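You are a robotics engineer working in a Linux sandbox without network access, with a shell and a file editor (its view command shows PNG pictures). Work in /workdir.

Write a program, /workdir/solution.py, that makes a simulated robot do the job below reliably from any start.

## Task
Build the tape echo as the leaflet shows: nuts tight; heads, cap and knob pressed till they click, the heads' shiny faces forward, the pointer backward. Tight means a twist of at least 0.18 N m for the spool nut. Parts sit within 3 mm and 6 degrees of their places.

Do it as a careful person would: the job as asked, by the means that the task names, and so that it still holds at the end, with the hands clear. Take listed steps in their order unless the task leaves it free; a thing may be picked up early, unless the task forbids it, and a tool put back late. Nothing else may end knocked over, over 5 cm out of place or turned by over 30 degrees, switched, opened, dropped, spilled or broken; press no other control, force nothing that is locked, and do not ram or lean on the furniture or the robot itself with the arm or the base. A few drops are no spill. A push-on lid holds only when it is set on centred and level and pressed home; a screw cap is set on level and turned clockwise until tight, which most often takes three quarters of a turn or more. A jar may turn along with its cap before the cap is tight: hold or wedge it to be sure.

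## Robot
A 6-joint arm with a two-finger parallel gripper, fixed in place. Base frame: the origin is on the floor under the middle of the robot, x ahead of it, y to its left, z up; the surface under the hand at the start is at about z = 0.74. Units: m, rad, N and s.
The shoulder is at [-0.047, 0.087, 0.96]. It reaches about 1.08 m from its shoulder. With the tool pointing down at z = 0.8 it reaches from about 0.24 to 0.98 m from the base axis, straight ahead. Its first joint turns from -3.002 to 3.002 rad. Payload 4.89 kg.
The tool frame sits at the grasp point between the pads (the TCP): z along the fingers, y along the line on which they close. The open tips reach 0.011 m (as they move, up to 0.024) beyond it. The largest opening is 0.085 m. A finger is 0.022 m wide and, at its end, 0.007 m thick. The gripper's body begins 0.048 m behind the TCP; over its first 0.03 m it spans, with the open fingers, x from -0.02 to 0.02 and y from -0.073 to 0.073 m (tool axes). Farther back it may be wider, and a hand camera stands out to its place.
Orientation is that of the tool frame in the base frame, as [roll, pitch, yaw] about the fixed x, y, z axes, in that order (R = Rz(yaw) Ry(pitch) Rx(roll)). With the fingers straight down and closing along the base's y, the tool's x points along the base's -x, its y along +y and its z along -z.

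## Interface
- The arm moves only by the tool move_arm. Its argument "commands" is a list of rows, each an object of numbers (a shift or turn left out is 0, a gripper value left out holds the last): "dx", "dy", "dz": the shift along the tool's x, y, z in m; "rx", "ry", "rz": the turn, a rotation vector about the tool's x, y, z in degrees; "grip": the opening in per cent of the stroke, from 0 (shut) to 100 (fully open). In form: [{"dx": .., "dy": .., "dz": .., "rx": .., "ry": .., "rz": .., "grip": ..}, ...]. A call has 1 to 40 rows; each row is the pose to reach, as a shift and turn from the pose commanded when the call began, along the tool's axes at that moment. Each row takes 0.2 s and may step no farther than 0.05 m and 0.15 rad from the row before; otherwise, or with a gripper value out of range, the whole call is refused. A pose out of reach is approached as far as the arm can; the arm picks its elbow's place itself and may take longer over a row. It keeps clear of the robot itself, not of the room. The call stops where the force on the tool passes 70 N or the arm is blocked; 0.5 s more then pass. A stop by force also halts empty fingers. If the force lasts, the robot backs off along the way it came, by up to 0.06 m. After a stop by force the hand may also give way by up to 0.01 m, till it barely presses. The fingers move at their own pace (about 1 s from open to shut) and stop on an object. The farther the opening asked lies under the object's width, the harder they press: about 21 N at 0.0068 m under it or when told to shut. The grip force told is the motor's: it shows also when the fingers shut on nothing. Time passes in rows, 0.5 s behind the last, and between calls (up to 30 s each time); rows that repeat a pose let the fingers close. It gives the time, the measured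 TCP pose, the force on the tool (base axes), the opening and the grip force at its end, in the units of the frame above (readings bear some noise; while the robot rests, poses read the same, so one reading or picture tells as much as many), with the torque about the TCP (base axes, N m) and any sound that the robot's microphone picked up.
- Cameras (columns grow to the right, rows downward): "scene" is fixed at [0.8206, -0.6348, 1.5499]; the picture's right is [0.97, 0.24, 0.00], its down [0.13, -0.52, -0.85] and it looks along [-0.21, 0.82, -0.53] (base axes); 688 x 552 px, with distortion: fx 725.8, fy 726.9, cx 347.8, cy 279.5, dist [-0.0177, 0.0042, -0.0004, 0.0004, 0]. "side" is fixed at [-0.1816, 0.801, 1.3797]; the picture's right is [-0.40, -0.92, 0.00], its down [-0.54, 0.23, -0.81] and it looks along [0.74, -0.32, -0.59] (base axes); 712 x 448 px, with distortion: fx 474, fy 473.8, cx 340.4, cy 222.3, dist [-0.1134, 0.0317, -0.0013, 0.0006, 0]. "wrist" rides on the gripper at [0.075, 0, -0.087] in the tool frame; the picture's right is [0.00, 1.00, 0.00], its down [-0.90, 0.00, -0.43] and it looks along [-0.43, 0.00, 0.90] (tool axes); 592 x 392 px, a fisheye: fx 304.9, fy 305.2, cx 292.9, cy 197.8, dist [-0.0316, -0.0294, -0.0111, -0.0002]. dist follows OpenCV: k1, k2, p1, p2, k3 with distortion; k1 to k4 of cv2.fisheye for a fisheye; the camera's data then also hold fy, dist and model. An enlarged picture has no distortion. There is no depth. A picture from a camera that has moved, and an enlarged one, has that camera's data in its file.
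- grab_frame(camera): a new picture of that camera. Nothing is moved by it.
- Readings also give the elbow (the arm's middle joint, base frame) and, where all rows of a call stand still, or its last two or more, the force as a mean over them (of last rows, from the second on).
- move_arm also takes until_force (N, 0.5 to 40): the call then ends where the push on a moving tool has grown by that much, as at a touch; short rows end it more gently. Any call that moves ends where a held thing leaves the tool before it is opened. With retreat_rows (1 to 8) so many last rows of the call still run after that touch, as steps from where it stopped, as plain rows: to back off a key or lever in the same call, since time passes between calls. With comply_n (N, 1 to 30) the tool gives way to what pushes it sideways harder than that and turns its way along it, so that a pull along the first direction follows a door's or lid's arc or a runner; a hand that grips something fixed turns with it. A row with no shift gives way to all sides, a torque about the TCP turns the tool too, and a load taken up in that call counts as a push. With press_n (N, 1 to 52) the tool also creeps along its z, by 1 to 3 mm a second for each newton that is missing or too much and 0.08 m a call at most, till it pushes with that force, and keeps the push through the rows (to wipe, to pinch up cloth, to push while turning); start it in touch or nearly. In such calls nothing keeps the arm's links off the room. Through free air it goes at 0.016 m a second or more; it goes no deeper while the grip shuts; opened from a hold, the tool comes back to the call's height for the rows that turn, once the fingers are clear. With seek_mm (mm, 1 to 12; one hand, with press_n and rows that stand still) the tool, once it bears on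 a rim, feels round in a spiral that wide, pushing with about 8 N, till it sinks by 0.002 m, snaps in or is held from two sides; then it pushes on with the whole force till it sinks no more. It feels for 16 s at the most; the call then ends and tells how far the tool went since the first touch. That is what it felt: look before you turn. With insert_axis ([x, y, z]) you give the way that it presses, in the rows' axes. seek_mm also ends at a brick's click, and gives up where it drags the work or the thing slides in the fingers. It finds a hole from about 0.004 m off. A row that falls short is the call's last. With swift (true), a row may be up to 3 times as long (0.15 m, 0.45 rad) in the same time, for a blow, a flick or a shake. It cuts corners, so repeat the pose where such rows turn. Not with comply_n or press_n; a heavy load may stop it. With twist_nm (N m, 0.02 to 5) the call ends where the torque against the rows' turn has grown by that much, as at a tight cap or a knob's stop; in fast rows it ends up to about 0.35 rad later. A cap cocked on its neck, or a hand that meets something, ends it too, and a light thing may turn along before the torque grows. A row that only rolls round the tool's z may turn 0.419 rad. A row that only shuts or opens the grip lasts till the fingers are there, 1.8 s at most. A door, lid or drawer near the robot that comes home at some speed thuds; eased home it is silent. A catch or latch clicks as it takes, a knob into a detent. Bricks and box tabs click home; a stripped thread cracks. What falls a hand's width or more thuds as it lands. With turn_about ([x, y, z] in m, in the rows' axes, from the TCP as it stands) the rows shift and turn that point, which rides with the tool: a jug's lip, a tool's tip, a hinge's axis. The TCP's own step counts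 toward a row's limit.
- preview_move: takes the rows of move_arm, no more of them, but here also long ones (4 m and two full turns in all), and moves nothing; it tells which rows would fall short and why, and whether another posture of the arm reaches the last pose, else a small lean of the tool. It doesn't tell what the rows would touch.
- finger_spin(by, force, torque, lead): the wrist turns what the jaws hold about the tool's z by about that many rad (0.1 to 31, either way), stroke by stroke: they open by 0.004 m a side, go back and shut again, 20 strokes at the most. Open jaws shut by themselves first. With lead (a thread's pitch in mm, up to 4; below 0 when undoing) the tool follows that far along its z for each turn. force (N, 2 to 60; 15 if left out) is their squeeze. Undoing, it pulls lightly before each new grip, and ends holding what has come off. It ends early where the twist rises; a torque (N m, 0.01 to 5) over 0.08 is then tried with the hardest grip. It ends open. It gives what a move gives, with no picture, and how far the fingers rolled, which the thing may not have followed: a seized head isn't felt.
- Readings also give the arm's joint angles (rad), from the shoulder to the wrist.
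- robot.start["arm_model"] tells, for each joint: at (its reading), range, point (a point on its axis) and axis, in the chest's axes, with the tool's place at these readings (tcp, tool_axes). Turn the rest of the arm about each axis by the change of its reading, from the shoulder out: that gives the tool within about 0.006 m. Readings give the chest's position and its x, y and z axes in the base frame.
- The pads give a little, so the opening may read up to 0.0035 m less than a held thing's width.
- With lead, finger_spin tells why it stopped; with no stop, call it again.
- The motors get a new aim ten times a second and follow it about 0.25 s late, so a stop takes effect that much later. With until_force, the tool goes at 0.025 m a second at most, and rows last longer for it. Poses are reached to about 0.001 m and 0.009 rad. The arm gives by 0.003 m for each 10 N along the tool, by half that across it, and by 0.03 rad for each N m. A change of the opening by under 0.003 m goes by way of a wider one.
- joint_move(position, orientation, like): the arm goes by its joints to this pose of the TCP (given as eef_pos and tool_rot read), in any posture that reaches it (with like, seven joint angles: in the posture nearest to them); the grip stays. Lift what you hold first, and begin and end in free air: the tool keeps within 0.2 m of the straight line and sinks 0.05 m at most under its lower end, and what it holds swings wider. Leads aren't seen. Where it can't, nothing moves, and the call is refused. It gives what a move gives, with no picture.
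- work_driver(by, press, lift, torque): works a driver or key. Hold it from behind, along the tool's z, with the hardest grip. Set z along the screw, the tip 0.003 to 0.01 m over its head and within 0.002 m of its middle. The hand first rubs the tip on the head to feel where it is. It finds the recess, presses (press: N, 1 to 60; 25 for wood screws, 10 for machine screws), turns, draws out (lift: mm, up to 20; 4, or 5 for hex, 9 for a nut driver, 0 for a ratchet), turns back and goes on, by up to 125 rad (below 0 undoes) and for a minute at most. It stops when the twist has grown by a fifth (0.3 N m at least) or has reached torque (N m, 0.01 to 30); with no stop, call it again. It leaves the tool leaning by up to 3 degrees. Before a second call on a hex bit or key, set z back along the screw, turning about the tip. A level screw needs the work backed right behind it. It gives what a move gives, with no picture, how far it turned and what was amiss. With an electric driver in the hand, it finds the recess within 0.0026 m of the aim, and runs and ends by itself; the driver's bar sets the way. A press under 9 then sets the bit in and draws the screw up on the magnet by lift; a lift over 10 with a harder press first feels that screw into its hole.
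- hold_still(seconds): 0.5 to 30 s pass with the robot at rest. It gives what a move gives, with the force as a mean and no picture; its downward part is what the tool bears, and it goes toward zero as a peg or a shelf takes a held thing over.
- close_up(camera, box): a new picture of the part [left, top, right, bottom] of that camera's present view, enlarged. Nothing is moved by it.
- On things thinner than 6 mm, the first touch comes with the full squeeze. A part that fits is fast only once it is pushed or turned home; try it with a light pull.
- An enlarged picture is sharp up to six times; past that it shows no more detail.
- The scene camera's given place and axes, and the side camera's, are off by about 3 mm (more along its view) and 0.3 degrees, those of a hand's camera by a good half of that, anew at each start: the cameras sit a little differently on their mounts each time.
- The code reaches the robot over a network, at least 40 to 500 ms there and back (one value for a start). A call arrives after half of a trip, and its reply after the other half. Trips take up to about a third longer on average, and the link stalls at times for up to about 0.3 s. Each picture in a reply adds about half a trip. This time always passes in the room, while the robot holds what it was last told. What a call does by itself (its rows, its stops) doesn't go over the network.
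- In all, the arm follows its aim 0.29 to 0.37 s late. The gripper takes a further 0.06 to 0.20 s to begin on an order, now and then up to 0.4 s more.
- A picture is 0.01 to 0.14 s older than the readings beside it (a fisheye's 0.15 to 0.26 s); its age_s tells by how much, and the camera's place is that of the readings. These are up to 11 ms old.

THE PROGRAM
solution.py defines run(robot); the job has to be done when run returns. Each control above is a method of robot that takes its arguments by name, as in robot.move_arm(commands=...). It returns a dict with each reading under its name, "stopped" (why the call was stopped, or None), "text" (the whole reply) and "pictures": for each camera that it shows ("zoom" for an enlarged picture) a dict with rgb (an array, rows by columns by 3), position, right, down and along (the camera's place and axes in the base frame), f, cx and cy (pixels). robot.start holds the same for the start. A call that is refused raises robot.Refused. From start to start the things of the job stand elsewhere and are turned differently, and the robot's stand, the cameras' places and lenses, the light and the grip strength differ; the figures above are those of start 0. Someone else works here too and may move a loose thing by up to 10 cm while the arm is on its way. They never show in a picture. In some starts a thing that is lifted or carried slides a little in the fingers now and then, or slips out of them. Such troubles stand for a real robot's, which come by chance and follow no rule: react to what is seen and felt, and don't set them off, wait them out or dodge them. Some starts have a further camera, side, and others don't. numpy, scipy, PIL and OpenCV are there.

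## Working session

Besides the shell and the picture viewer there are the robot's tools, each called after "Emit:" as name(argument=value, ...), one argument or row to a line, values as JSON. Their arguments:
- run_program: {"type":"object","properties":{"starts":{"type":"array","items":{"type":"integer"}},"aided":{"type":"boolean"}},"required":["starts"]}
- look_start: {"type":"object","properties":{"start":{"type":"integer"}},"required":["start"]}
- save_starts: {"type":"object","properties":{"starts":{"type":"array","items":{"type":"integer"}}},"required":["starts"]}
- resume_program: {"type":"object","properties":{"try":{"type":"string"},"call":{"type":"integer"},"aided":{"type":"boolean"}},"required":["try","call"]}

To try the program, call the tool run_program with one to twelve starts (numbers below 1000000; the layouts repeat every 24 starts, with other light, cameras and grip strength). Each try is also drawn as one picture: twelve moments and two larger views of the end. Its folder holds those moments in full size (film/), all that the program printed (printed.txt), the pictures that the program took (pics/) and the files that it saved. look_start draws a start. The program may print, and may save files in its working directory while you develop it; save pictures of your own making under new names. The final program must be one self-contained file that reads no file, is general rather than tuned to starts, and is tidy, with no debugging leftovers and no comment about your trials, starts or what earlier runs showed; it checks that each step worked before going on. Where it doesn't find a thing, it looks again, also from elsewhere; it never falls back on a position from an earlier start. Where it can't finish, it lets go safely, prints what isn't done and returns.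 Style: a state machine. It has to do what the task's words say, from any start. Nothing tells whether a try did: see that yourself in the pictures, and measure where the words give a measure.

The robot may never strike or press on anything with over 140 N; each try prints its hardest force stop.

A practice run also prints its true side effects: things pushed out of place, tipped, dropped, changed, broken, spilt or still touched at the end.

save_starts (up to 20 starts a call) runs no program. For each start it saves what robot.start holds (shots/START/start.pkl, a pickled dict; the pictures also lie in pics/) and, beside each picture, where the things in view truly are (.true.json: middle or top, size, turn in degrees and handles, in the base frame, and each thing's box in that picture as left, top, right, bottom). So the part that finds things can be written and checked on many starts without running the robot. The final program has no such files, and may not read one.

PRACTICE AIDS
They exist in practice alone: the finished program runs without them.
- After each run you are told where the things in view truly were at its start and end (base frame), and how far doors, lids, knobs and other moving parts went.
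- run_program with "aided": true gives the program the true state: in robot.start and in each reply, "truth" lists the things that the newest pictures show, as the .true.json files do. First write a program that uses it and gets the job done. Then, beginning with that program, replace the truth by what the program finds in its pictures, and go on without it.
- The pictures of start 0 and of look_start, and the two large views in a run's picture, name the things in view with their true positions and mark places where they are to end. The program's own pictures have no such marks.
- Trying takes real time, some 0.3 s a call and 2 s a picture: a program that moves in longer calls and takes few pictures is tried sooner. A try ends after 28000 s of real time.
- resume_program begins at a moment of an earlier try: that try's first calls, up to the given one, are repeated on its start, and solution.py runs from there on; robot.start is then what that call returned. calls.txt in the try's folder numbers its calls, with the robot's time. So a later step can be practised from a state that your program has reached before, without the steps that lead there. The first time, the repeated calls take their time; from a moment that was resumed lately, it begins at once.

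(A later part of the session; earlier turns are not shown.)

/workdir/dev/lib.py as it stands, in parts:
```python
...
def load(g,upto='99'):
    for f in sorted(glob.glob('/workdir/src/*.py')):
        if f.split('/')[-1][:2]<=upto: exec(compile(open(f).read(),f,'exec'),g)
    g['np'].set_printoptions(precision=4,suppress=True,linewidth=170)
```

```bash
cd /workdir; for s in 0 9 2 17; do echo "=== $s"; awk '/^SCREW/{p=1} /^CHECK/{p=0} p' runs/017_start$s/log.txt | grep -v "^ *[0-9.]* move_ comma=1 -> " | cut -c1-260 | tail -42 | head -0; awk '/^SCREW/{p=1} /^CHECK/{p=0} p' runs/017_start$s/log.txt | awk '/twist/{l=NR} {a[NR]=$0} END{print NR}'; done; awk '/^SCREW/{p=1} /^CHECK/{p=0} p' runs/017_start9/log.txt | cut -c1-240 | head -90
```

```text
=== 0
111
=== 9
106
=== 2
103
=== 17
106
SCREW spool nut [real 354 s, robot 196 s]
    196.9 move_ comma=1 until=7 -> [-77.4, 45.7, 52.2] F [-0.3, -0.2, 0.5] Tz 0.01 gap 34.0 g 0.0 q6 -0.31 
    199.1 move_ comma=7 -> [-77.3, 46.3, 53.2] F [0.7, 0.0, 0.3] Tz -0.02 gap 34.0 g 0.1 q6 -2.90 
    200.6 move_ comma=1 -> [-77.4, 46.4, 53.4] F [0.11, 0.34, 0.17] Tz -0.01 gap 26.0 g 24.7 q6 -2.90 
    204.4 move_ comma=15 twist=0.12 -> [-78.1, 44.1, 52.3] F [-7.4, -4.2, 0.9] Tz 0.01 gap 24.7 g 24.7 q6 2.91 
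    206.3 move_ comma=1 -> [-78.1, 44.1, 52.3] F [-0.03, 0.14, 0.1] Tz -0.01 gap 34.2 g 0.1 q6 2.91 
    210.1 move_ comma=15 -> [-78.0, 46.4, 51.9] F [0.2, 0.7, -0.4] Tz -0.02 gap 34.2 g 0.0 q6 -2.91 
    211.5 move_ comma=1 -> [-77.7, 46.1, 51.9] F [0.3, -0.94, 0.36] Tz -0.04 gap 25.4 g 24.7 q6 -2.91 
    215.4 move_ comma=15 twist=0.12 -> [-77.8, 46.6, 51.0] F [0.3, 3.5, 0.6] Tz 0.01 gap 24.9 g 24.6 q6 2.89 
    216.6 move_ comma=1 -> [-77.2, 46.4, 52.1] F [0.24, 0.72, -0.46] Tz -0.04 gap 34.0 g 0.0 q6 2.89 
    220.4 move_ comma=15 -> [-77.1, 46.0, 52.1] F [0.0, 0.7, 0.1] Tz -0.02 gap 34.0 g 0.1 q6 -2.91 
    221.9 move_ comma=1 -> [-77.7, 46.5, 52.2] F [-0.27, 1.63, 0.12] Tz -0.01 gap 25.5 g 24.8 q6 -2.91 
    225.7 move_ comma=15 twist=0.12 -> [-77.8, 47.0, 51.3] F [0.7, 4.0, -0.4] Tz -0.04 gap 24.7 g 25.3 q6 2.90 
    227.4 move_ comma=1 -> [-77.8, 47.0, 51.3] F [0.05, -0.07, -0.07] Tz -0.01 gap 34.1 g 0.0 q6 2.90 
    231.2 move_ comma=15 -> [-77.4, 46.4, 52.0] F [0.4, -0.4, 0.9] Tz 0.0 gap 34.1 g 0.1 q6 -2.92 
    232.2 move_ comma=1 -> [-77.3, 46.5, 50.1] F [0.0, 0.3, 0.0] Tz -0.02 gap 34.1 g 0.0 q6 -2.91 
    233.3 move_ comma=1 -> [-78.1, 45.7, 50.0] F [0.4, 0.4, -0.2] Tz 0.03 gap 34.1 g 0.0 q6 -2.91 
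    234.7 move_ comma=1 -> [-78.1, 45.6, 50.0] F [0.1, -0.31, -0.09] Tz -0.04 gap 25.7 g 24.8 q6 -2.91 
    239.4 move_ comma=15 twist=0.12 -> [-77.9, 45.5, 49.6] F [0.2, 0.7, 0.0] Tz -0.02 gap 24.9 g 25.1 q6 2.89 
    241.9 move_ comma=1 -> [-77.9, 45.6, 50.3] F [0.13, -0.14, -1.71] Tz -0.01 gap 34.0 g 0.1 q6 2.89 
    245.7 move_ comma=15 -> [-78.1, 45.7, 49.9] F [0.5, 0.2, -0.1] Tz 0.04 gap 34.0 g 0.0 q6 -2.90 
    247.2 move_ comma=1 -> [-77.9, 45.5, 50.0] F [0.3, -0.7, 0.17] Tz 0.01 gap 25.7 g 24.6 q6 -2.90 
    251.1 move_ comma=15 twist=0.12 -> [-78.1, 45.1, 49.0] F [0.5, -3.0, -0.8] Tz 0.03 gap 24.9 g 25.3 q6 2.90 
    252.5 move_ comma=1 -> [-78.6, 45.4, 50.2] F [0.23, -0.54, -0.55] Tz 0.01 gap 33.8 g 0.0 q6 2.90 
    256.4 move_ comma=15 -> [-78.6, 45.5, 49.9] F [-0.3, -0.2, 0.9] Tz 0.0 gap 33.8 g 0.1 q6 -2.90 
    257.4 move_ comma=1 -> [-78.6, 45.7, 49.0] F [-0.1, -0.1, 0.1] Tz -0.03 gap 33.8 g 0.1 q6 -2.90 
    258.8 move_ comma=1 -> [-78.1, 45.5, 48.2] F [-0.34, 0.3, 0.3] Tz -0.01 gap 25.4 g 25.0 q6 -2.90 
    262.6 move_ comma=15 twist=0.12 -> [-77.8, 44.6, 47.5] F [-3.5, -3.9, 0.8] Tz 0.02 gap 24.8 g 25.1 q6 2.90 
    264.5 move_ comma=1 -> [-77.9, 44.7, 47.6] F [0.04, -0.25, -0.08] Tz 0.0 gap 33.7 g 0.1 q6 2.91 
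    268.3 move_ comma=15 -> [-77.6, 45.5, 48.5] F [0.0, 0.4, 0.5] Tz 0.0 gap 33.7 g 0.0 q6 -2.90 
    269.4 move_ comma=1 -> [-77.7, 47.2, 46.0] F [0.6, -0.9, -0.8] Tz -0.01 gap 33.7 g 0.1 q6 -2.89 
    270.4 move_ comma=1 -> [-78.4, 46.2, 47.5] F [-0.9, -0.3, -1.0] Tz 0.01 gap 33.7 g 0.1 q6 -2.89 
    271.8 move_ comma=1 -> [-77.9, 46.0, 47.5] F [0.05, -1.1, -0.02] Tz -0.04 gap 25.5 g 25.3 q6 -2.89 
    275.0 move_ comma=15 twist=0.12 -> [-78.1, 45.6, 47.3] F [-1.6, -0.2, 0.3] Tz -0.1 gap 24.5 g 24.7 q6 1.24 stopped in row 13: the torque grew by the amount asked; the commanded pose is now the measured one
    276.3 hold_ secon=0.5 -> [-78.1, 45.6, 47.3] F [0.07, -0.09, 0.18] Tz 0.02 gap 24.5 g 25.2 q6 1.23 
    277.6 hold_ secon=0.5 -> [-78.1, 45.7, 47.3] F [0.01, 0.12, 0.08] Tz -0.01 gap 24.5 g 25.2 q6 1.23 
    278.8 hold_ secon=0.5 -> [-78.1, 45.6, 47.3] F [0.24, 0.05, 0.36] Tz -0.03 gap 24.5 g 24.7 q6 1.23 
    280.2 move_ comma=1 -> [-78.1, 45.6, 47.3] F [-0.05, 0.05, -0.17] Tz 0.02 gap 34.0 g 0.0 q6 1.23 
    282.4 move_ comma=7 -> [-78.1, 45.7, 47.4] F [-0.6, 0.3, -0.3] Tz 0.0 gap 34.0 g 0.0 q6 -1.51 
    283.9 move_ comma=1 -> [-78.1, 45.7, 47.5] F [-0.27, -0.02, 0.27] Tz 0.04 gap 25.9 g 24.8 q6 -1.51 
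    285.1 move_ comma=2 -> [-78.2, 45.8, 47.5] F [0.1, 0.5, 3.1] Tz 0.12 gap 25.8 g 24.9 q6 -1.47 
    286.4 move_ comma=2 -> [-78.0, 45.7, 47.4] F [0.8, 2.2, 2.6] Tz 0.0 gap 25.8 g 24.7 q6 -1.43 
    287.6 move_ comma=2 -> [-77.9, 45.5, 47.3] F [0.6, 0.9, 2.4] Tz 0.03 gap 25.8 g 24.1 q6 -1.39 
    288.8 move_ comma=2 -> [-77.6, 45.5, 47.2] F [-0.4, 0.2, 0.5] Tz 0.0 gap 25.2 g 24.1 q6 -1.35 
    290.1 move_ comma=2 -> [-77.7, 45.5, 47.2] F [-1.4, -0.4, 0.5] Tz -0.01 gap 25.2 g 24.7 q6 -1.31 
    291.3 move_ comma=2 -> [-77.9, 45.6, 47.2] F [0.3, 0.4, 0.6] Tz 0.09 gap 25.1 g 24.7 q6 -1.27 
    294.3 move_ comma=11 -> [-78.1, 46.0, 47.0] F [0.3, -0.6, 0.4] Tz 0.2 gap 25.9 g 25.1 q6 -0.78 
    296.4 move_ comma=6 -> [-78.1, 46.0, 46.7] F [0.2, -0.1, 0.0] Tz 0.01 gap 25.3 g 24.3 q6 -0.47 
    297.6 move_ comma=1 -> [-78.2, 46.0, 46.7] F [-0.1, 0.2, -0.09] Tz 0.02 gap 34.3 g 0.0 q6 -0.46 
    310.1 finge by=1.0 force=20 torqu=0.25 lead=1.0 -> [-78.1, 46.2, 46.8] F [-0.12, 0.21, -0.03] Tz 0.01 gap 37.9 g 0.1 q6 -0.30 fingers rolled: 0.017 | strokes: 2 | stopped: the twist at the wrist rose to the torque asked for
    311.3 move_ comma=1 -> [-78.1, 46.2, 46.9] F [0.18, 0.07, -0.14] Tz -0.03 gap 30.3 g 0.1 q6 -0.30 
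    313.0 move_ comma=1 -> [-78.1, 46.2, 46.9] F [-0.04, 0.07, 0.36] Tz 0.03 gap 33.8 g 0.0 q6 -0.30 
    316.4 move_ comma=9 -> [-78.1, 46.1, 97.0] F [0.24, -0.07, -0.2] Tz -0.02 gap 84.8 g 0.0 q6 -0.30 
SCREW spool nut [real 740 s, robot 360 s]
    360.5 move_ comma=1 until=7 -> [78.1, 46.3, 52.6] F [-0.6, 0.0, 0.9] Tz 0.01 gap 34.3 g 0.0 q6 -0.15 
    362.7 move_ comma=7 -> [77.2, 45.9, 52.9] F [-0.5, -0.8, 0.2] Tz 0.0 gap 34.3 g 0.0 q6 -2.90 
    364.2 move_ comma=1 -> [77.7, 45.9, 53.3] F [0.12, -1.32, -0.02] Tz 0.04 gap 26.0 g 25.1 q6 -2.90 
    368.1 move_ comma=15 twist=0.12 -> [77.8, 45.9, 52.3] F [-2.7, -2.2, 0.5] Tz 0.02 gap 26.0 g 24.3 q6 2.91 
    369.4 move_ comma=1 -> [78.1, 46.6, 53.4] F [-0.37, -0.3, -0.27] Tz -0.01 gap 33.9 g 0.1 q6 2.91 
    373.2 move_ comma=15 -> [78.1, 45.7, 53.2] F [-0.2, 0.2, -0.6] Tz -0.02 gap 33.9 g 0.2 q6 -2.90 
    374.2 move_ comma=1 -> [78.2, 45.7, 52.1] F [0.3, -0.1, -0.8] Tz -0.04 gap 33.9 g 0.1 q6 -2.89 
    375.6 move_ comma=1 -> [78.2, 46.4, 51.7] F [0.3, 0.28, 0.2] Tz 0.0 gap 25.7 g 25.0 q6 -2.89 
    379.5 move_ comma=15 twist=0.12 -> [78.3, 46.4, 50.9] F [2.7, 0.3, -0.2] Tz 0.02 gap 25.7 g 24.7 q6 2.91 
    380.7 move_ comma=1 -> [77.4, 45.9, 51.4] F [0.55, 0.05, -0.82] Tz 0.01 gap 33.7 g 0.1 q6 2.90 
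    384.5 move_ comma=15 -> [78.0, 46.7, 51.8] F [-0.8, 0.2, -0.1] Tz 0.02 gap 33.7 g 0.0 q6 -2.90 
    386.0 move_ comma=1 -> [78.3, 46.5, 51.9] F [-0.24, -1.23, 0.07] Tz 0.02 gap 24.8 g 24.7 q6 -2.89 
    389.9 move_ comma=15 twist=0.12 -> [78.1, 46.5, 51.0] F [0.2, -2.4, -0.1] Tz 0.02 gap 24.8 g 25.2 q6 2.91 
    391.4 move_ comma=1 -> [77.8, 46.6, 51.9] F [0.24, -0.95, -0.43] Tz -0.03 gap 33.8 g 0.0 q6 2.91 
    395.2 move_ comma=15 -> [78.5, 45.9, 51.5] F [-0.1, 0.2, -0.1] Tz 0.02 gap 33.8 g 0.0 q6 -2.90 
    396.2 move_ comma=1 -> [78.6, 45.6, 50.6] F [0.1, -0.1, -0.7] Tz 0.01 gap 33.8 g 0.1 q6 -2.90 
    397.7 move_ comma=1 -> [78.3, 45.8, 50.7] F [0.07, 1.01, 0.16] Tz 0.01 gap 25.6 g 24.4 q6 -2.90 
    401.5 move_ comma=15 twist=0.12 -> [78.1, 46.2, 49.5] F [0.1, -0.8, 0.4] Tz 0.04 gap 24.8 g 24.6 q6 2.90 
    402.8 move_ comma=1 -> [77.6, 45.4, 49.6] F [0.11, -0.05, 0.22] Tz -0.02 gap 33.8 g 0.1 q6 2.90 
    406.6 move_ comma=15 -> [77.3, 46.4, 49.6] F [0.1, -0.2, 0.1] Tz 0.0 gap 33.8 g 0.2 q6 -2.90 
    407.6 move_ comma=1 -> [77.2, 46.5, 49.7] F [0.7, 0.2, 0.8] Tz 0.03 gap 33.8 g 0.1 q6 -2.89 
    408.7 move_ comma=1 -> [78.0, 46.1, 48.6] F [-0.4, -0.1, -0.3] Tz -0.04 gap 33.8 g 0.1 q6 -2.89 
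    410.1 move_ comma=1 -> [77.9, 46.1, 48.7] F [-0.02, -0.08, 0.28] Tz -0.01 gap 25.5 g 24.7 q6 -2.89 
    414.0 move_ comma=15 twist=0.12 -> [77.9, 45.7, 47.8] F [-0.1, 0.4, -0.4] Tz 0.03 gap 24.7 g 24.7 q6 2.91 
    415.8 move_ comma=1 -> [77.8, 45.7, 47.8] F [-0.18, 0.09, 0.12] Tz -0.03 gap 33.9 g 0.2 q6 2.91 
    419.6 move_ comma=15 -> [78.0, 45.3, 48.5] F [0.4, 1.2, -0.8] Tz 0.03 gap 33.9 g 0.0 q6 -2.90 
    421.1 move_ comma=1 -> [77.7, 45.6, 48.7] F [0.21, 0.92, -0.01] Tz 0.03 gap 25.8 g 24.5 q6 -2.89 
    424.9 move_ comma=15 twist=0.12 -> [78.1, 46.6, 47.7] F [-0.4, 3.4, 0.4] Tz 0.03 gap 25.0 g 25.0 q6 2.90 
    426.4 move_ comma=1 -> [79.0, 45.9, 48.7] F [-0.49, 0.77, -0.39] Tz 0.01 gap 34.0 g 0.0 q6 2.90 
    430.2 move_ comma=15 -> [78.0, 45.7, 47.5] F [0.3, -0.7, 0.1] Tz -0.02 gap 34.0 g 0.1 q6 -2.90 
    431.6 move_ comma=1 -> [78.0, 45.9, 47.6] F [-0.15, 0.49, 0.32] Tz 0.0 gap 25.7 g 24.6 q6 -2.89 
    434.6 move_ comma=15 twist=0.12 -> [77.9, 45.8, 47.3] F [1.8, -0.5, -1.1] Tz -0.12 gap 24.8 g 24.6 q6 0.67 stopped in row 11: the torque grew by the amount asked; the commanded pose is now the measured one
    435.8 hold_ secon=0.5 -> [77.8, 45.9, 47.3] F [2.46, -1.07, 0.0] Tz -0.05 gap 24.8 g 25.1 q6 0.67 
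    437.1 hold_ secon=0.5 -> [77.8, 45.9, 47.3] F [2.5, -1.13, 0.01] Tz -0.02 gap 24.8 g 24.6 q6 0.67 
    438.4 hold_ secon=0.5 -> [77.8, 45.9, 47.3] F [2.56, -1.38, -0.14] Tz -0.02 gap 24.8 g 25.3 q6 0.67 
    440.2 move_ comma=1 -> [77.4, 45.1, 47.2] F [0.58, -0.33, -0.24] Tz 0.0 gap 34.3 g 0.1 q6 0.67 
```

```bash
cd /workdir; for s in 0 9 2 17; do echo "=== $s"; awk '/^SCREW/{p=1} /^CHECK/{p=0} p' runs/017_start$s/log.txt | awk '/stopped in row.*torque grew/{q=1} /^SCREW/{q=0; print} q' | sed -e 's/the commanded pose.*//' -e 's/move_ comma=/m/' | cut -c1-220; done
```

```text
=== 0
SCREW spool nut [real 474 s, robot 242 s]
    327.1 m15 twist=0.12 -> [-78.5, 46.0, 48.4] F [-0.1, 0.4, 0.2] Tz -0.09 gap 24.9 g 20.6 q6 0.46 stopped in row 11: the torque grew by the amount asked; 
    328.5 hold_ secon=0.5 -> [-78.3, 46.0, 48.4] F [0.01, -0.3, 0.08] Tz -0.04 gap 24.9 g 20.6 q6 0.38 
    329.8 hold_ secon=0.5 -> [-78.3, 46.0, 48.4] F [0.17, -0.07, 0.1] Tz -0.04 gap 24.9 g 20.7 q6 0.38 
    331.1 hold_ secon=0.5 -> [-78.4, 46.1, 48.3] F [0.44, -0.38, 0.09] Tz -0.03 gap 24.9 g 20.8 q6 0.38 
    333.2 m1 -> [-78.3, 46.0, 48.3] F [0.15, 0.04, 0.11] Tz 0.0 gap 33.8 g 0.0 q6 0.38 
    335.2 m5 -> [-78.8, 45.0, 48.8] F [-0.2, -0.3, -0.6] Tz -0.01 gap 33.8 g 0.1 q6 -1.50 
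    336.9 m1 -> [-78.4, 46.0, 48.5] F [0.46, 0.61, 0.15] Tz -0.03 gap 24.8 g 20.5 q6 -1.50 
    338.3 m2 -> [-78.7, 46.0, 48.4] F [3.1, 1.4, 0.4] Tz 0.14 gap 24.8 g 21.0 q6 -1.47 
    339.7 m2 -> [-78.7, 46.1, 48.5] F [0.5, 0.5, 0.3] Tz 0.16 gap 24.8 g 20.3 q6 -1.43 
    341.1 m2 -> [-78.6, 46.0, 48.5] F [-0.1, 2.9, 0.5] Tz 0.13 gap 24.8 g 20.9 q6 -1.39 
    342.5 m2 -> [-78.6, 46.0, 48.5] F [-1.1, -0.4, -0.1] Tz 0.17 gap 24.8 g 20.4 q6 -1.35 
    343.9 m2 -> [-78.6, 46.0, 48.5] F [-0.3, 0.0, -0.7] Tz 0.18 gap 24.8 g 20.5 q6 -1.31 
    345.4 m2 -> [-78.6, 46.0, 48.4] F [3.3, 1.1, 0.5] Tz 0.2 gap 24.8 g 20.5 q6 -1.27 
    348.6 m11 -> [-78.8, 46.2, 48.1] F [0.6, 0.6, 0.4] Tz 0.03 gap 25.8 g 20.7 q6 -0.76 
    350.8 m6 -> [-78.6, 46.1, 48.0] F [0.1, -1.0, 0.7] Tz 0.21 gap 25.8 g 20.7 q6 -0.46 
    352.4 m1 -> [-78.6, 46.1, 48.0] F [-0.13, -0.13, -0.23] Tz -0.02 gap 33.7 g 0.1 q6 -0.46 
    360.7 finge by=1.0 force=20 torqu=0.25 lead=1.0 -> [-78.5, 46.2, 47.8] F [-0.07, -0.07, 0.13] Tz 0.03 gap 38.8 g 0.0 q6 0.54 fingers rolled: 0.995 | strokes: 1
    362.4 m1 -> [-78.5, 46.2, 47.8] F [-0.17, 0.0, -0.11] Tz 0.0 gap 29.5 g 0.0 q6 0.54 
    363.8 m1 -> [-78.5, 46.2, 47.9] F [0.09, -0.14, -0.03] Tz 0.01 gap 33.5 g 0.2 q6 0.54 
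    367.4 m9 -> [-78.6, 45.7, 97.8] F [-0.13, -0.14, -0.08] Tz 0.03 gap 85.2 g 0.0 q6 0.54 
SCREW spool nut [real 1022 s, robot 454 s]
    538.5 m15 twist=0.12 -> [77.4, 45.8, 45.7] F [-0.1, -0.7, -0.5] Tz -0.11 gap 24.7 g 20.8 q6 0.48 stopped in row 11: the torque grew by the amount asked; 
    539.9 hold_ secon=0.5 -> [77.4, 45.8, 45.7] F [0.46, -0.7, 0.35] Tz -0.05 gap 24.7 g 21.1 q6 0.44 
    541.2 hold_ secon=0.5 -> [77.4, 45.8, 45.7] F [0.59, -0.72, 0.64] Tz -0.06 gap 24.7 g 21.3 q6 0.44 
    542.6 hold_ secon=0.5 -> [77.4, 45.8, 45.7] F [0.75, -0.82, 0.41] Tz -0.02 gap 24.7 g 21.0 q6 0.44 
    544.2 m1 -> [77.4, 45.8, 45.7] F [0.02, 0.07, 0.3] Tz -0.01 gap 34.0 g 0.1 q6 0.44 
    546.2 m5 -> [77.5, 46.1, 45.6] F [0.2, -0.5, 0.3] Tz -0.01 gap 34.0 g 0.1 q6 -1.50 
    547.9 m1 -> [77.6, 46.5, 45.6] F [0.92, 0.55, 0.36] Tz -0.03 gap 25.2 g 21.1 q6 -1.50 
    549.3 m2 -> [77.3, 46.6, 45.6] F [3.4, 2.3, -0.6] Tz 0.06 gap 25.0 g 20.7 q6 -1.46 
    550.7 m2 -> [77.2, 46.5, 45.6] F [3.8, 4.3, 0.1] Tz 0.13 gap 25.0 g 20.5 q6 -1.42 
    552.1 m2 -> [77.2, 46.6, 45.6] F [3.9, 1.7, 0.0] Tz 0.14 gap 25.0 g 20.4 q6 -1.39 
    553.5 m2 -> [77.2, 46.6, 45.6] F [4.2, 1.4, -0.4] Tz 0.19 gap 25.0 g 20.8 q6 -1.34 
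    555.0 m2 -> [77.1, 46.7, 45.6] F [5.5, 2.0, 0.9] Tz 0.17 gap 25.0 g 21.5 q6 -1.31 
    556.6 m2 -> [76.7, 46.5, 45.7] F [5.3, 0.8, -1.3] Tz 0.17 gap 25.0 g 20.7 q6 -1.27 
    560.7 m11 -> [77.7, 46.2, 45.8] F [1.1, -1.1, -2.5] Tz 0.06 gap 26.1 g 20.9 q6 -0.76 
    562.9 m6 -> [77.4, 46.4, 46.3] F [1.8, -2.4, -1.0] Tz 0.22 gap 25.2 g 20.5 q6 -0.47 
    565.2 m1 -> [77.1, 46.2, 45.7] F [0.26, -0.17, -0.63] Tz 0.0 gap 34.4 g 0.0 q6 -0.46 
    573.5 finge by=1.0 force=20 torqu=0.25 lead=1.0 -> [77.6, 46.4, 45.6] F [-0.11, 0.05, -0.1] Tz 0.0 gap 38.9 g 0.0 q6 0.54 fingers rolled: 0.995 | strokes: 1
    581.3 finge by=1.0 force=20 torqu=0.6 lead=1.0 -> [77.5, 46.4, 45.5] F [-0.05, -0.08, -0.16] Tz 0.0 gap 39.4 g 0.0 q6 1.54 fingers rolled: 0.995 | strokes: 1
    582.7 m1 -> [77.5, 46.4, 45.6] F [-0.22, 0.09, 0.05] Tz -0.01 gap 29.6 g 0.1 q6 1.54 
    584.1 m1 -> [77.5, 46.4, 45.6] F [0.03, 0.12, -0.07] Tz 0.01 gap 33.3 g 0.1 q6 1.54 
    588.1 m9 -> [77.2, 45.5, 96.4] F [-0.19, -0.18, 0.09] Tz -0.02 gap 84.9 g 0.1 q6 1.54 
=== 9
SCREW spool nut [real 354 s, robot 196 s]
    275.0 m15 twist=0.12 -> [-78.1, 45.6, 47.3] F [-1.6, -0.2, 0.3] Tz -0.1 gap 24.5 g 24.7 q6 1.24 stopped in row 13: the torque grew by the amount asked; 
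    276.3 hold_ secon=0.5 -> [-78.1, 45.6, 47.3] F [0.07, -0.09, 0.18] Tz 0.02 gap 24.5 g 25.2 q6 1.23 
    277.6 hold_ secon=0.5 -> [-78.1, 45.7, 47.3] F [0.01, 0.12, 0.08] Tz -0.01 gap 24.5 g 25.2 q6 1.23 
    278.8 hold_ secon=0.5 -> [-78.1, 45.6, 47.3] F [0.24, 0.05, 0.36] Tz -0.03 gap 24.5 g 24.7 q6 1.23 
    280.2 m1 -> [-78.1, 45.6, 47.3] F [-0.05, 0.05, -0.17] Tz 0.02 gap 34.0 g 0.0 q6 1.23 
    282.4 m7 -> [-78.1, 45.7, 47.4] F [-0.6, 0.3, -0.3] Tz 0.0 gap 34.0 g 0.0 q6 -1.51 
    283.9 m1 -> [-78.1, 45.7, 47.5] F [-0.27, -0.02, 0.27] Tz 0.04 gap 25.9 g 24.8 q6 -1.51 
    285.1 m2 -> [-78.2, 45.8, 47.5] F [0.1, 0.5, 3.1] Tz 0.12 gap 25.8 g 24.9 q6 -1.47 
    286.4 m2 -> [-78.0, 45.7, 47.4] F [0.8, 2.2, 2.6] Tz 0.0 gap 25.8 g 24.7 q6 -1.43 
    287.6 m2 -> [-77.9, 45.5, 47.3] F [0.6, 0.9, 2.4] Tz 0.03 gap 25.8 g 24.1 q6 -1.39 
    288.8 m2 -> [-77.6, 45.5, 47.2] F [-0.4, 0.2, 0.5] Tz 0.0 gap 25.2 g 24.1 q6 -1.35 
    290.1 m2 -> [-77.7, 45.5, 47.2] F [-1.4, -0.4, 0.5] Tz -0.01 gap 25.2 g 24.7 q6 -1.31 
    291.3 m2 -> [-77.9, 45.6, 47.2] F [0.3, 0.4, 0.6] Tz 0.09 gap 25.1 g 24.7 q6 -1.27 
    294.3 m11 -> [-78.1, 46.0, 47.0] F [0.3, -0.6, 0.4] Tz 0.2 gap 25.9 g 25.1 q6 -0.78 
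    296.4 m6 -> [-78.1, 46.0, 46.7] F [0.2, -0.1, 0.0] Tz 0.01 gap 25.3 g 24.3 q6 -0.47 
    297.6 m1 -> [-78.2, 46.0, 46.7] F [-0.1, 0.2, -0.09] Tz 0.02 gap 34.3 g 0.0 q6 -0.46 
    310.1 finge by=1.0 force=20 torqu=0.25 lead=1.0 -> [-78.1, 46.2, 46.8] F [-0.12, 0.21, -0.03] Tz 0.01 gap 37.9 g 0.1 q6 -0.30 fingers rolled: 0.017 | strokes: 2 | stopped: the twist at the wrist rose to the torque as
    311.3 m1 -> [-78.1, 46.2, 46.9] F [0.18, 0.07, -0.14] Tz -0.03 gap 30.3 g 0.1 q6 -0.30 
    313.0 m1 -> [-78.1, 46.2, 46.9] F [-0.04, 0.07, 0.36] Tz 0.03 gap 33.8 g 0.0 q6 -0.30 
    316.4 m9 -> [-78.1, 46.1, 97.0] F [0.24, -0.07, -0.2] Tz -0.02 gap 84.8 g 0.0 q6 -0.30 
SCREW spool nut [real 740 s, robot 360 s]
    434.6 m15 twist=0.12 -> [77.9, 45.8, 47.3] F [1.8, -0.5, -1.1] Tz -0.12 gap 24.8 g 24.6 q6 0.67 stopped in row 11: the torque grew by the amount asked; 
    435.8 hold_ secon=0.5 -> [77.8, 45.9, 47.3] F [2.46, -1.07, 0.0] Tz -0.05 gap 24.8 g 25.1 q6 0.67 
    437.1 hold_ secon=0.5 -> [77.8, 45.9, 47.3] F [2.5, -1.13, 0.01] Tz -0.02 gap 24.8 g 24.6 q6 0.67 
    438.4 hold_ secon=0.5 -> [77.8, 45.9, 47.3] F [2.56, -1.38, -0.14] Tz -0.02 gap 24.8 g 25.3 q6 0.67 
    440.2 m1 -> [77.4, 45.1, 47.2] F [0.58, -0.33, -0.24] Tz 0.0 gap 34.3 g 0.1 q6 0.67 
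    442.3 m6 -> [77.4, 45.2, 47.2] F [0.1, -0.1, 0.2] Tz 0.0 gap 34.3 g 0.0 q6 -1.50 
    443.7 m1 -> [77.8, 45.9, 47.5] F [1.71, 0.55, -0.08] Tz 0.0 gap 25.9 g 24.5 q6 -1.50 
    444.9 m2 -> [77.8, 46.1, 47.5] F [0.1, 0.0, -0.2] Tz 0.1 gap 25.9 g 24.9 q6 -1.46 
    446.2 m2 -> [77.8, 46.1, 47.4] F [-0.4, -0.9, 1.9] Tz 0.05 gap 25.9 g 25.1 q6 -1.42 
    447.4 m2 -> [77.6, 46.1, 47.4] F [2.8, 1.2, 1.2] Tz 0.04 gap 25.6 g 24.5 q6 -1.38 
    448.6 m2 -> [77.6, 46.1, 47.4] F [3.6, 3.8, -1.2] Tz 0.0 gap 25.6 g 24.9 q6 -1.34 
    449.9 m2 -> [77.7, 46.0, 47.3] F [2.6, 0.9, 0.4] Tz 0.0 gap 25.3 g 24.9 q6 -1.30 
    451.1 m2 -> [77.8, 46.1, 47.3] F [0.5, 1.0, 0.6] Tz -0.06 gap 25.3 g 25.1 q6 -1.26 
    454.2 m11 -> [77.8, 46.0, 47.2] F [0.8, 0.0, 0.8] Tz 0.19 gap 25.8 g 25.0 q6 -0.77 
    456.2 m6 -> [77.8, 46.2, 47.2] F [2.7, -1.4, 0.3] Tz 0.06 gap 25.8 g 25.0 q6 -0.46 
    457.5 m1 -> [77.3, 45.4, 47.4] F [0.57, -0.07, -0.21] Tz -0.03 gap 33.4 g 0.0 q6 -0.47 
    470.1 finge by=1.0 force=20 torqu=0.25 lead=1.0 -> [77.9, 45.4, 47.4] F [-0.06, -0.19, -0.09] Tz 0.0 gap 39.0 g 0.1 q6 -0.24 fingers rolled: 0.157 | strokes: 2 | stopped: the twist at the wrist rose to the torque ask
    478.4 finge by=1.0 force=20 torqu=0.6 lead=1.0 -> [77.6, 45.7, 47.2] F [0.06, -0.07, 0.02] Tz 0.0 gap 38.0 g 0.1 q6 0.77 fingers rolled: 0.995 | strokes: 1
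    479.6 m1 -> [77.6, 45.7, 47.2] F [0.19, 0.03, -0.07] Tz -0.01 gap 30.1 g 0.0 q6 0.77 
    480.9 m1 -> [77.6, 45.7, 47.2] F [0.32, 0.25, -0.05] Tz -0.05 gap 34.1 g 0.1 q6 0.77 
    484.3 m9 -> [78.3, 45.4, 97.8] F [0.01, -0.19, 0.0] Tz -0.01 gap 85.3 g 0.0 q6 0.77 
=== 2
SCREW spool nut [real 1314 s, robot 770 s]
    854.7 m15 twist=0.12 -> [-78.0, 45.7, 47.2] F [0.7, 0.4, -0.1] Tz -0.16 gap 24.7 g 34.0 q6 0.13 stopped in row 10: the torque grew by the amount asked; 
    856.1 hold_ secon=0.5 -> [-78.0, 45.7, 47.2] F [1.61, 0.47, -0.11] Tz -0.01 gap 24.7 g 34.4 q6 0.09 
    857.6 hold_ secon=0.5 -> [-78.0, 45.7, 47.2] F [1.81, 1.39, 0.29] Tz -0.03 gap 24.7 g 33.7 q6 0.09 
    859.1 hold_ secon=0.5 -> [-77.9, 45.6, 47.2] F [1.85, 0.94, 0.0] Tz -0.02 gap 24.7 g 34.5 q6 0.09 
    860.7 m1 -> [-78.0, 45.5, 47.3] F [0.44, 0.1, -0.16] Tz -0.03 gap 33.7 g 0.0 q6 0.09 
    862.8 m4 -> [-77.9, 45.6, 47.5] F [-0.4, 0.6, -0.4] Tz 0.02 gap 33.7 g 0.1 q6 -1.50 
    864.6 m1 -> [-77.9, 45.4, 47.6] F [-0.47, -0.23, 0.26] Tz -0.04 gap 26.0 g 34.1 q6 -1.50 
    866.1 m2 -> [-77.9, 45.4, 47.6] F [0.0, 0.2, 0.9] Tz 0.18 gap 26.0 g 33.1 q6 -1.47 
    867.7 m2 -> [-77.9, 45.4, 47.6] F [-0.6, -0.1, 0.0] Tz 0.16 gap 26.0 g 33.9 q6 -1.43 
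    869.2 m2 -> [-78.0, 45.5, 47.6] F [2.0, 0.8, 0.3] Tz 0.23 gap 26.0 g 34.1 q6 -1.39 
    870.8 m2 -> [-78.0, 45.5, 47.5] F [0.2, -0.7, 0.9] Tz 0.17 gap 26.0 g 34.0 q6 -1.34 
    872.4 m2 -> [-78.0, 45.5, 47.5] F [-0.9, -0.1, 1.0] Tz 0.18 gap 26.0 g 32.7 q6 -1.31 
    874.0 m2 -> [-78.1, 45.4, 47.5] F [0.9, -0.2, 0.0] Tz 0.14 gap 26.0 g 34.4 q6 -1.26 
    877.4 m11 -> [-78.0, 45.5, 47.5] F [-0.4, -0.2, 0.6] Tz 0.43 gap 25.4 g 34.2 q6 -0.77 
    879.7 m6 -> [-78.1, 45.6, 47.4] F [0.5, 0.4, -0.1] Tz 0.19 gap 26.0 g 33.7 q6 -0.46 
    882.0 m1 -> [-78.1, 45.6, 47.4] F [0.12, 0.02, 0.01] Tz 0.02 gap 34.1 g 0.1 q6 -0.46 
    895.9 finge by=1.0 force=20 torqu=0.25 lead=1.0 -> [-78.1, 45.6, 47.4] F [0.02, 0.01, -0.13] Tz 0.01 gap 38.9 g 0.1 q6 -0.14 fingers rolled: 0.262 | strokes: 2 | stopped: the twist at the wrist rose to the torque ask
    897.5 m1 -> [-78.1, 45.6, 47.4] F [0.15, 0.06, 0.04] Tz -0.03 gap 30.0 g 0.1 q6 -0.14 
    899.0 m1 -> [-78.1, 45.6, 47.4] F [0.22, 0.22, -0.08] Tz 0.01 gap 33.9 g 0.1 q6 -0.14 
    902.8 m9 -> [-78.4, 45.4, 98.0] F [-0.23, 0.08, 0.01] Tz -0.01 gap 85.2 g 0.0 q6 -0.14 
SCREW spool nut [real 1670 s, robot 940 s]
    1027.2 m15 twist=0.12 -> [78.1, 46.0, 47.0] F [-0.8, -0.9, 0.6] Tz -0.03 gap 24.8 g 33.7 q6 0.16 stopped in row 10: the torque grew by the amount asked; 
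    1028.7 hold_ secon=0.5 -> [78.1, 46.1, 47.0] F [-0.32, 0.23, 0.08] Tz -0.07 gap 24.8 g 34.3 q6 0.13 
    1030.2 hold_ secon=0.5 -> [78.1, 46.1, 47.0] F [-0.41, -0.36, -0.1] Tz -0.01 gap 24.8 g 34.0 q6 0.13 
    1031.6 hold_ secon=0.5 -> [78.1, 46.1, 47.0] F [-0.44, 0.02, 0.08] Tz -0.07 gap 24.8 g 33.6 q6 0.13 
    1033.4 m1 -> [78.1, 46.1, 47.0] F [0.02, -0.13, 0.11] Tz -0.02 gap 34.0 g 0.1 q6 0.13 
    1035.4 m4 -> [78.3, 46.5, 46.9] F [-0.7, 0.7, 0.9] Tz -0.02 gap 34.0 g 0.0 q6 -1.50 
    1037.2 m1 -> [78.1, 45.9, 47.0] F [-1.5, -0.98, 0.27] Tz 0.01 gap 25.9 g 33.5 q6 -1.50 
    1038.8 m2 -> [78.0, 45.9, 47.0] F [1.2, 0.7, 1.3] Tz 0.13 gap 25.9 g 34.2 q6 -1.46 
    1040.4 m2 -> [78.0, 45.9, 47.0] F [-4.8, -0.7, 0.2] Tz 0.19 gap 25.9 g 33.8 q6 -1.43 
    1042.0 m2 -> [78.0, 45.9, 46.9] F [-2.7, -0.4, -0.1] Tz 0.18 gap 25.9 g 33.6 q6 -1.39 
    1043.6 m2 -> [78.1, 45.9, 46.9] F [-2.8, -1.6, 0.3] Tz 0.18 gap 25.9 g 34.3 q6 -1.34 
    1045.1 m2 -> [78.1, 45.9, 46.9] F [-3.2, -1.7, 0.5] Tz 0.18 gap 25.9 g 33.7 q6 -1.31 
    1046.7 m2 -> [78.0, 46.0, 46.9] F [-4.0, -1.7, 0.9] Tz 0.25 gap 25.9 g 33.5 q6 -1.26 
    1050.0 m11 -> [78.1, 45.9, 46.9] F [0.1, 0.7, -0.3] Tz 0.31 gap 24.8 g 33.3 q6 -0.77 
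    1052.4 m6 -> [78.1, 46.2, 46.8] F [0.0, -0.2, -0.4] Tz 0.31 gap 25.8 g 33.4 q6 -0.47 
    1054.1 m1 -> [78.1, 46.2, 46.8] F [-0.18, 0.14, -0.2] Tz 0.01 gap 33.7 g 0.1 q6 -0.46 
    1069.3 finge by=1.0 force=20 torqu=0.25 lead=1.0 -> [78.3, 46.4, 46.6] F [0.1, 0.06, -0.02] Tz -0.04 gap 39.2 g 0.1 q6 0.03 fingers rolled: 0.454 | strokes: 2 | stopped: the twist at the wrist rose to the torque aske
    1078.0 finge by=1.0 force=20 torqu=0.6 lead=1.0 -> [78.4, 46.0, 46.4] F [0.08, 0.08, -0.15] Tz 0.0 gap 37.4 g 0.0 q6 1.03 fingers rolled: 0.995 | strokes: 1
    1079.6 m1 -> [78.4, 46.0, 46.4] F [0.15, -0.21, -0.06] Tz 0.0 gap 29.9 g 0.1 q6 1.03 
    1081.2 m1 -> [78.4, 46.0, 46.4] F [-0.24, -0.02, 0.06] Tz 0.01 gap 33.5 g 0.1 q6 1.03 
    1084.9 m9 -> [77.8, 46.1, 95.9] F [0.01, -0.05, 0.03] Tz -0.02 gap 85.2 g 0.1 q6 1.03 
=== 17
SCREW spool nut [real 1621 s, robot 841 s]
    917.8 m15 twist=0.12 -> [-77.5, 45.4, 48.1] F [-4.2, -1.9, 0.9] Tz -0.06 gap 25.9 g 25.4 q6 0.17 stopped in row 10: the torque grew by the amount asked; 
    919.0 hold_ secon=0.5 -> [-77.5, 45.4, 48.1] F [-4.02, -1.97, 1.08] Tz -0.08 gap 25.9 g 25.1 q6 0.15 
    920.2 hold_ secon=0.5 -> [-77.5, 45.4, 48.1] F [-4.21, -2.04, 1.2] Tz -0.02 gap 25.9 g 24.5 q6 0.15 
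    921.4 hold_ secon=0.5 -> [-77.5, 45.4, 48.1] F [-3.67, -1.75, 0.87] Tz -0.03 gap 25.9 g 24.6 q6 0.15 
    923.2 m1 -> [-77.5, 45.4, 48.1] F [0.22, -0.12, -0.14] Tz 0.0 gap 33.9 g 0.0 q6 0.15 
    925.1 m5 -> [-77.1, 46.6, 47.8] F [0.4, 0.9, -0.2] Tz 0.03 gap 33.9 g 0.0 q6 -1.50 
    926.5 m1 -> [-77.3, 46.4, 48.0] F [-1.14, -0.63, 0.23] Tz -0.03 gap 25.1 g 24.9 q6 -1.50 
    927.8 m2 -> [-76.9, 46.4, 47.9] F [-3.0, -2.2, 0.7] Tz 0.08 gap 24.8 g 25.0 q6 -1.46 
    929.1 m2 -> [-76.9, 46.3, 48.0] F [0.1, -0.8, -0.5] Tz 0.11 gap 24.8 g 25.1 q6 -1.42 
    930.4 m2 -> [-76.8, 46.2, 48.0] F [0.5, -0.2, 0.4] Tz 0.1 gap 24.8 g 24.5 q6 -1.39 
    931.6 m2 -> [-76.8, 46.2, 47.9] F [-0.2, 0.2, 0.1] Tz 0.14 gap 24.8 g 24.6 q6 -1.35 
    932.9 m2 -> [-76.9, 46.1, 47.9] F [0.2, 0.6, 0.9] Tz 0.1 gap 24.8 g 24.7 q6 -1.31 
    934.1 m2 -> [-77.0, 46.4, 47.9] F [-2.7, -2.3, 1.6] Tz 0.13 gap 24.8 g 25.0 q6 -1.27 
    937.2 m11 -> [-77.1, 46.4, 47.9] F [-0.2, 0.0, -0.2] Tz 0.23 gap 25.4 g 24.7 q6 -0.77 
    939.3 m6 -> [-77.2, 46.7, 47.9] F [-4.6, 0.8, 0.5] Tz 0.13 gap 25.4 g 24.7 q6 -0.46 
    941.6 m1 -> [-77.2, 46.7, 47.9] F [-0.11, 0.05, 0.0] Tz 0.0 gap 33.6 g 0.1 q6 -0.46 
    954.4 finge by=1.0 force=20 torqu=0.25 lead=1.0 -> [-77.1, 46.8, 47.9] F [0.18, 0.0, -0.15] Tz 0.0 gap 39.1 g 0.0 q6 -0.29 fingers rolled: 0.14 | strokes: 2 | stopped: the twist at the wrist rose to the torque asked 
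    955.6 m1 -> [-77.1, 46.8, 47.9] F [-0.09, 0.23, -0.19] Tz 0.0 gap 30.2 g 0.0 q6 -0.29 
    957.4 m1 -> [-77.1, 46.8, 47.9] F [-0.04, -0.18, 0.07] Tz -0.02 gap 33.8 g 0.1 q6 -0.29 
    960.8 m9 -> [-78.3, 46.6, 97.7] F [-0.18, 0.07, -0.15] Tz -0.02 gap 85.3 g 0.1 q6 -0.28 
SCREW spool nut [real 1902 s, robot 999 s]
    1076.0 m15 twist=0.12 -> [78.0, 45.4, 47.9] F [-1.5, -0.9, -0.3] Tz -0.09 gap 24.6 g 24.2 q6 0.26 stopped in row 10: the torque grew by the amount asked; 
    1077.2 hold_ secon=0.5 -> [78.1, 45.4, 47.9] F [-2.4, -0.26, 0.05] Tz -0.02 gap 24.6 g 24.7 q6 0.20 
    1078.4 hold_ secon=0.5 -> [78.1, 45.4, 47.9] F [-2.28, -0.25, -0.17] Tz -0.03 gap 24.6 g 25.2 q6 0.20 
    1079.7 hold_ secon=0.5 -> [78.1, 45.4, 47.9] F [-2.71, -0.06, -0.12] Tz -0.02 gap 24.6 g 24.5 q6 0.20 
    1080.9 m1 -> [78.7, 46.5, 47.8] F [-0.51, 0.22, 0.25] Tz 0.0 gap 34.0 g 0.1 q6 0.20 
    1082.8 m5 -> [78.7, 46.5, 47.8] F [0.0, -0.1, -0.2] Tz 0.0 gap 34.0 g 0.2 q6 -1.50 
    1084.2 m1 -> [78.6, 46.2, 48.0] F [-0.59, -0.27, -0.04] Tz 0.0 gap 25.7 g 24.7 q6 -1.50 
    1085.5 m2 -> [78.5, 46.3, 47.9] F [0.5, 2.6, -0.7] Tz 0.1 gap 25.7 g 24.3 q6 -1.47 
    1086.8 m2 -> [78.6, 46.2, 47.9] F [-0.1, 1.0, -0.4] Tz 0.13 gap 25.7 g 24.8 q6 -1.42 
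    1088.1 m2 -> [78.6, 46.2, 47.9] F [-0.2, 3.3, 0.3] Tz 0.16 gap 25.7 g 25.1 q6 -1.39 
    1089.3 m2 -> [78.6, 46.2, 47.9] F [0.5, 0.4, -0.2] Tz 0.16 gap 25.7 g 24.8 q6 -1.35 
    1090.6 m2 -> [78.6, 46.2, 47.9] F [-0.8, 0.3, -0.1] Tz 0.23 gap 25.7 g 25.1 q6 -1.31 
    1091.9 m2 -> [78.7, 46.1, 47.9] F [-0.7, 2.5, 2.2] Tz 0.21 gap 25.7 g 25.1 q6 -1.27 
    1094.9 m11 -> [78.9, 45.8, 47.7] F [0.2, 0.3, 0.4] Tz 0.2 gap 24.8 g 24.7 q6 -0.77 
    1097.0 m6 -> [78.8, 45.9, 47.6] F [-0.2, -0.1, 0.0] Tz 0.27 gap 25.7 g 24.8 q6 -0.47 
    1098.2 m1 -> [78.8, 45.9, 47.6] F [0.21, 0.08, 0.15] Tz 0.0 gap 34.0 g 0.0 q6 -0.46 
    1112.1 finge by=1.0 force=20 torqu=0.25 lead=1.0 -> [78.7, 45.9, 47.6] F [0.04, 0.01, 0.17] Tz -0.01 gap 39.2 g 0.0 q6 -0.01 fingers rolled: 0.332 | strokes: 2 | stopped: the twist at the wrist rose to the torque ask
    1120.2 finge by=1.0 force=20 torqu=0.6 lead=1.0 -> [78.7, 46.1, 47.4] F [-0.07, -0.07, -0.09] Tz 0.02 gap 37.9 g 0.1 q6 0.99 fingers rolled: 0.995 | strokes: 1
    1121.7 m1 -> [78.7, 46.1, 47.5] F [-0.04, -0.04, 0.13] Tz -0.03 gap 30.1 g 0.0 q6 0.99 
    1122.9 m1 -> [78.7, 46.1, 47.4] F [0.0, -0.01, 0.13] Tz 0.0 gap 34.1 g 0.1 q6 0.99 
    1126.3 m9 -> [79.2, 45.2, 96.9] F [-0.04, 0.08, -0.1] Tz 0.03 gap 85.3 g 0.1 q6 0.99 
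```

```bash
cd /workdir; ls runs/017_start0 runs/017_start0/pics | head -30; cat runs/017_start0/printed.txt | tail -20; python3 - <<'E'
import pickle
f=open('runs/017_start0/log.pkl','rb'); L=[]
try:
    while 1: L.append(pickle.load(f))
except EOFError: pass
for d in L:
    if d['what']=='pic' and 'nut' in d['state']:
        print(d['n'],d['state'],d['t'],[t for t in d['truth'] if 'nut' in t['name']])
E
```

```text
runs/017_start0:
calls.txt
film
film.png
log.pkl
log.txt
pics
printed.txt
solution.py

runs/017_start0/pics:
000_scene.json
000_scene.png
000_side.json
000_side.png
000_wrist.json
000_wrist.png
001_zoom.json
001_zoom.png
003_zoom.json
003_zoom.png
006_zoom.json
006_zoom.png
008_zoom.json
008_zoom.png
011_zoom.json
011_zoom.png
013_zoom.json
013_zoom.png
016_zoom.json
FIND_DECK SURVEY . . ins pic car ins SCREW che ins pic SET_DOWN ins pic car ins SCREW che . ins pic SET_DOWN . . . ins pic car car ins che . . . . . . REVIEW real 2252 s
32 INSPECT spool nut 206.8 [{'name': 'spool nut', 'centre': [0.535, 0.786, 0.746], 'size': [0.026, 0.025, 0.012], 'yaw': -25.0, 'tilt': 0, 'foot_top_z': [0.74, 0.752]}, {'name': 'spool nut', 'centre': [0.528, 0.284, 0.746], 'size': [0.026, 0.025, 0.012], 'yaw': -64.0, 'tilt': 0, 'foot_top_z': [0.74, 0.752]}]
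33 INSPECT spool nut 206.8 [{'name': 'spool nut', 'centre': [0.535, 0.786, 0.746], 'size': [0.026, 0.025, 0.012], 'yaw': -25.0, 'tilt': 0, 'foot_top_z': [0.74, 0.752]}, {'name': 'spool nut', 'centre': [0.528, 0.284, 0.746], 'size': [0.026, 0.025, 0.012], 'yaw': -64.0, 'tilt': 0, 'foot_top_z': [0.74, 0.752]}]
34 PICK spool nut 213.6 [{'name': 'spool nut', 'centre': [0.535, 0.786, 0.746], 'size': [0.026, 0.025, 0.012], 'yaw': -25.0, 'tilt': 0, 'foot_top_z': [0.74, 0.752]}, {'name': 'spool nut', 'centre': [0.528, 0.284, 0.746], 'size': [0.026, 0.025, 0.012], 'yaw': -64.0, 'tilt': 0, 'foot_top_z': [0.74, 0.752]}]
35 CARRY spool nut 229.9 [{'name': 'spool nut', 'centre': [0.535, 0.786, 0.746], 'size': [0.026, 0.025, 0.012], 'yaw': -25.0, 'tilt': 0, 'foot_top_z': [0.74, 0.752]}, {'name': 'spool nut', 'centre': [0.583, 0.595, 0.851], 'size': [0.026, 0.025, 0.012], 'yaw': -89.0, 'tilt': 1, 'foot_top_z': [0.845, 0.857]}]
36 CHECK spool nut 367.4 [{'name': 'spool nut', 'centre': [0.535, 0.786, 0.746], 'size': [0.026, 0.025, 0.012], 'yaw': -25.0, 'tilt': 0, 'foot_top_z': [0.74, 0.752]}, {'name': 'spool nut', 'centre': [0.582, 0.593, 0.827], 'size': [0.026, 0.025, 0.012], 'yaw': -107.0, 'tilt': 0, 'foot_top_z': [0.821, 0.833]}]
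37 INSPECT spool nut 373.3 [{'name': 'spool nut', 'centre': [0.535, 0.786, 0.746], 'size': [0.026, 0.025, 0.012], 'yaw': -25.0, 'tilt': 0, 'foot_top_z': [0.74, 0.752]}, {'name': 'spool nut', 'centre': [0.582, 0.593, 0.827], 'size': [0.026, 0.025, 0.012], 'yaw': -107.0, 'tilt': 0, 'foot_top_z': [0.821, 0.833]}]
38 INSPECT spool nut 373.3 [{'name': 'spool nut', 'centre': [0.535, 0.786, 0.746], 'size': [0.026, 0.025, 0.012], 'yaw': -25.0, 'tilt': 0, 'foot_top_z': [0.74, 0.752]}, {'name': 'spool nut', 'centre': [0.582, 0.593, 0.827], 'size': [0.026, 0.025, 0.012], 'yaw': -107.0, 'tilt': 0, 'foot_top_z': [0.821, 0.833]}]
39 PICK spool nut 385.9 [{'name': 'spool nut', 'centre': [0.535, 0.786, 0.746], 'size': [0.026, 0.025, 0.012], 'yaw': -25.0, 'tilt': 0, 'foot_top_z': [0.74, 0.752]}, {'name': 'spool nut', 'centre': [0.582, 0.593, 0.827], 'size': [0.026, 0.025, 0.012], 'yaw': -107.0, 'tilt': 0, 'foot_top_z': [0.821, 0.833]}]
40 SET_DOWN spool nut 401.3 [{'name': 'spool nut', 'centre': [0.493, 0.646, 0.782], 'size': [0.026, 0.025, 0.012], 'yaw': -61.0, 'tilt': 1, 'foot_top_z': [0.776, 0.788]}, {'name': 'spool nut', 'centre': [0.582, 0.593, 0.827], 'size': [0.026, 0.025, 0.012], 'yaw': -107.0, 'tilt': 0, 'foot_top_z': [0.821, 0.833]}]
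41 INSPECT spool nut 417.1 [{'name': 'spool nut', 'centre': [0.492, 0.648, 0.758], 'size': [0.026, 0.025, 0.012], 'yaw': -61.0, 'tilt': 0, 'foot_top_z': [0.752, 0.764]}, {'name': 'spool nut', 'centre': [0.582, 0.593, 0.827], 'size': [0.026, 0.025, 0.012], 'yaw': -107.0, 'tilt': 0, 'foot_top_z': [0.821, 0.833]}]
42 INSPECT spool nut 417.1 [{'name': 'spool nut', 'centre': [0.492, 0.648, 0.758], 'size': [0.026, 0.025, 0.012], 'yaw': -61.0, 'tilt': 0, 'foot_top_z': [0.752, 0.764]}, {'name': 'spool nut', 'centre': [0.582, 0.593, 0.827], 'size': [0.026, 0.025, 0.012], 'yaw': -107.0, 'tilt': 0, 'foot_top_z': [0.821, 0.833]}]
43 PICK spool nut 426.5 [{'name': 'spool nut', 'centre': [0.492, 0.648, 0.758], 'size': [0.026, 0.025, 0.012], 'yaw': -61.0, 'tilt': 0, 'foot_top_z': [0.752, 0.764]}, {'name': 'spool nut', 'centre': [0.582, 0.593, 0.827], 'size': [0.026, 0.025, 0.012], 'yaw': -107.0, 'tilt': 0, 'foot_top_z': [0.821, 0.833]}]
44 CARRY spool nut 441.1 [{'name': 'spool nut', 'centre': [0.693, 0.481, 0.856], 'size': [0.026, 0.025, 0.012], 'yaw': -66.0, 'tilt': 2, 'foot_top_z': [0.849, 0.862]}, {'name': 'spool nut', 'centre': [0.582, 0.593, 0.827], 'size': [0.026, 0.025, 0.012], 'yaw': -107.0, 'tilt': 0, 'foot_top_z': [0.821, 0.833]}]
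45 CHECK spool nut 588.1 [{'name': 'spool nut', 'centre': [0.692, 0.483, 0.827], 'size': [0.026, 0.025, 0.012], 'yaw': -88.0, 'tilt': 0, 'foot_top_z': [0.821, 0.833]}, {'name': 'spool nut', 'centre': [0.582, 0.593, 0.827], 'size': [0.026, 0.025, 0.012], 'yaw': -107.0, 'tilt': 0, 'foot_top_z': [0.821, 0.833]}]
```

```bash
cd /workdir; python3 - <<'E'
import pickle,cv2,numpy as np
ims=[]
for s in (0,2):
    f=open(f'runs/017_start{s}/log.pkl','rb'); L=[]
    try:
        while 1: L.append(pickle.load(f))
    except EOFError: pass
    row=[]
    for d in L:
        if d['what']=='pic' and 'nut' in d['state'] and d['state'].split()[0] in('PICK','CHECK'):
            im=cv2.imdecode(d['pic']['rgb'],1)[...,::-1]; h,w=im.shape[:2]; m=min(h,w)
            row.append(cv2.resize(im[(h-m)//2:(h+m)//2,(w-m)//2:(w+m)//2],(400,400)))
    ims.append(np.hstack(row[:4]))
cv2.imwrite('/tmp/nuts.png',np.vstack(ims))
E
```

```text
(no output)
```

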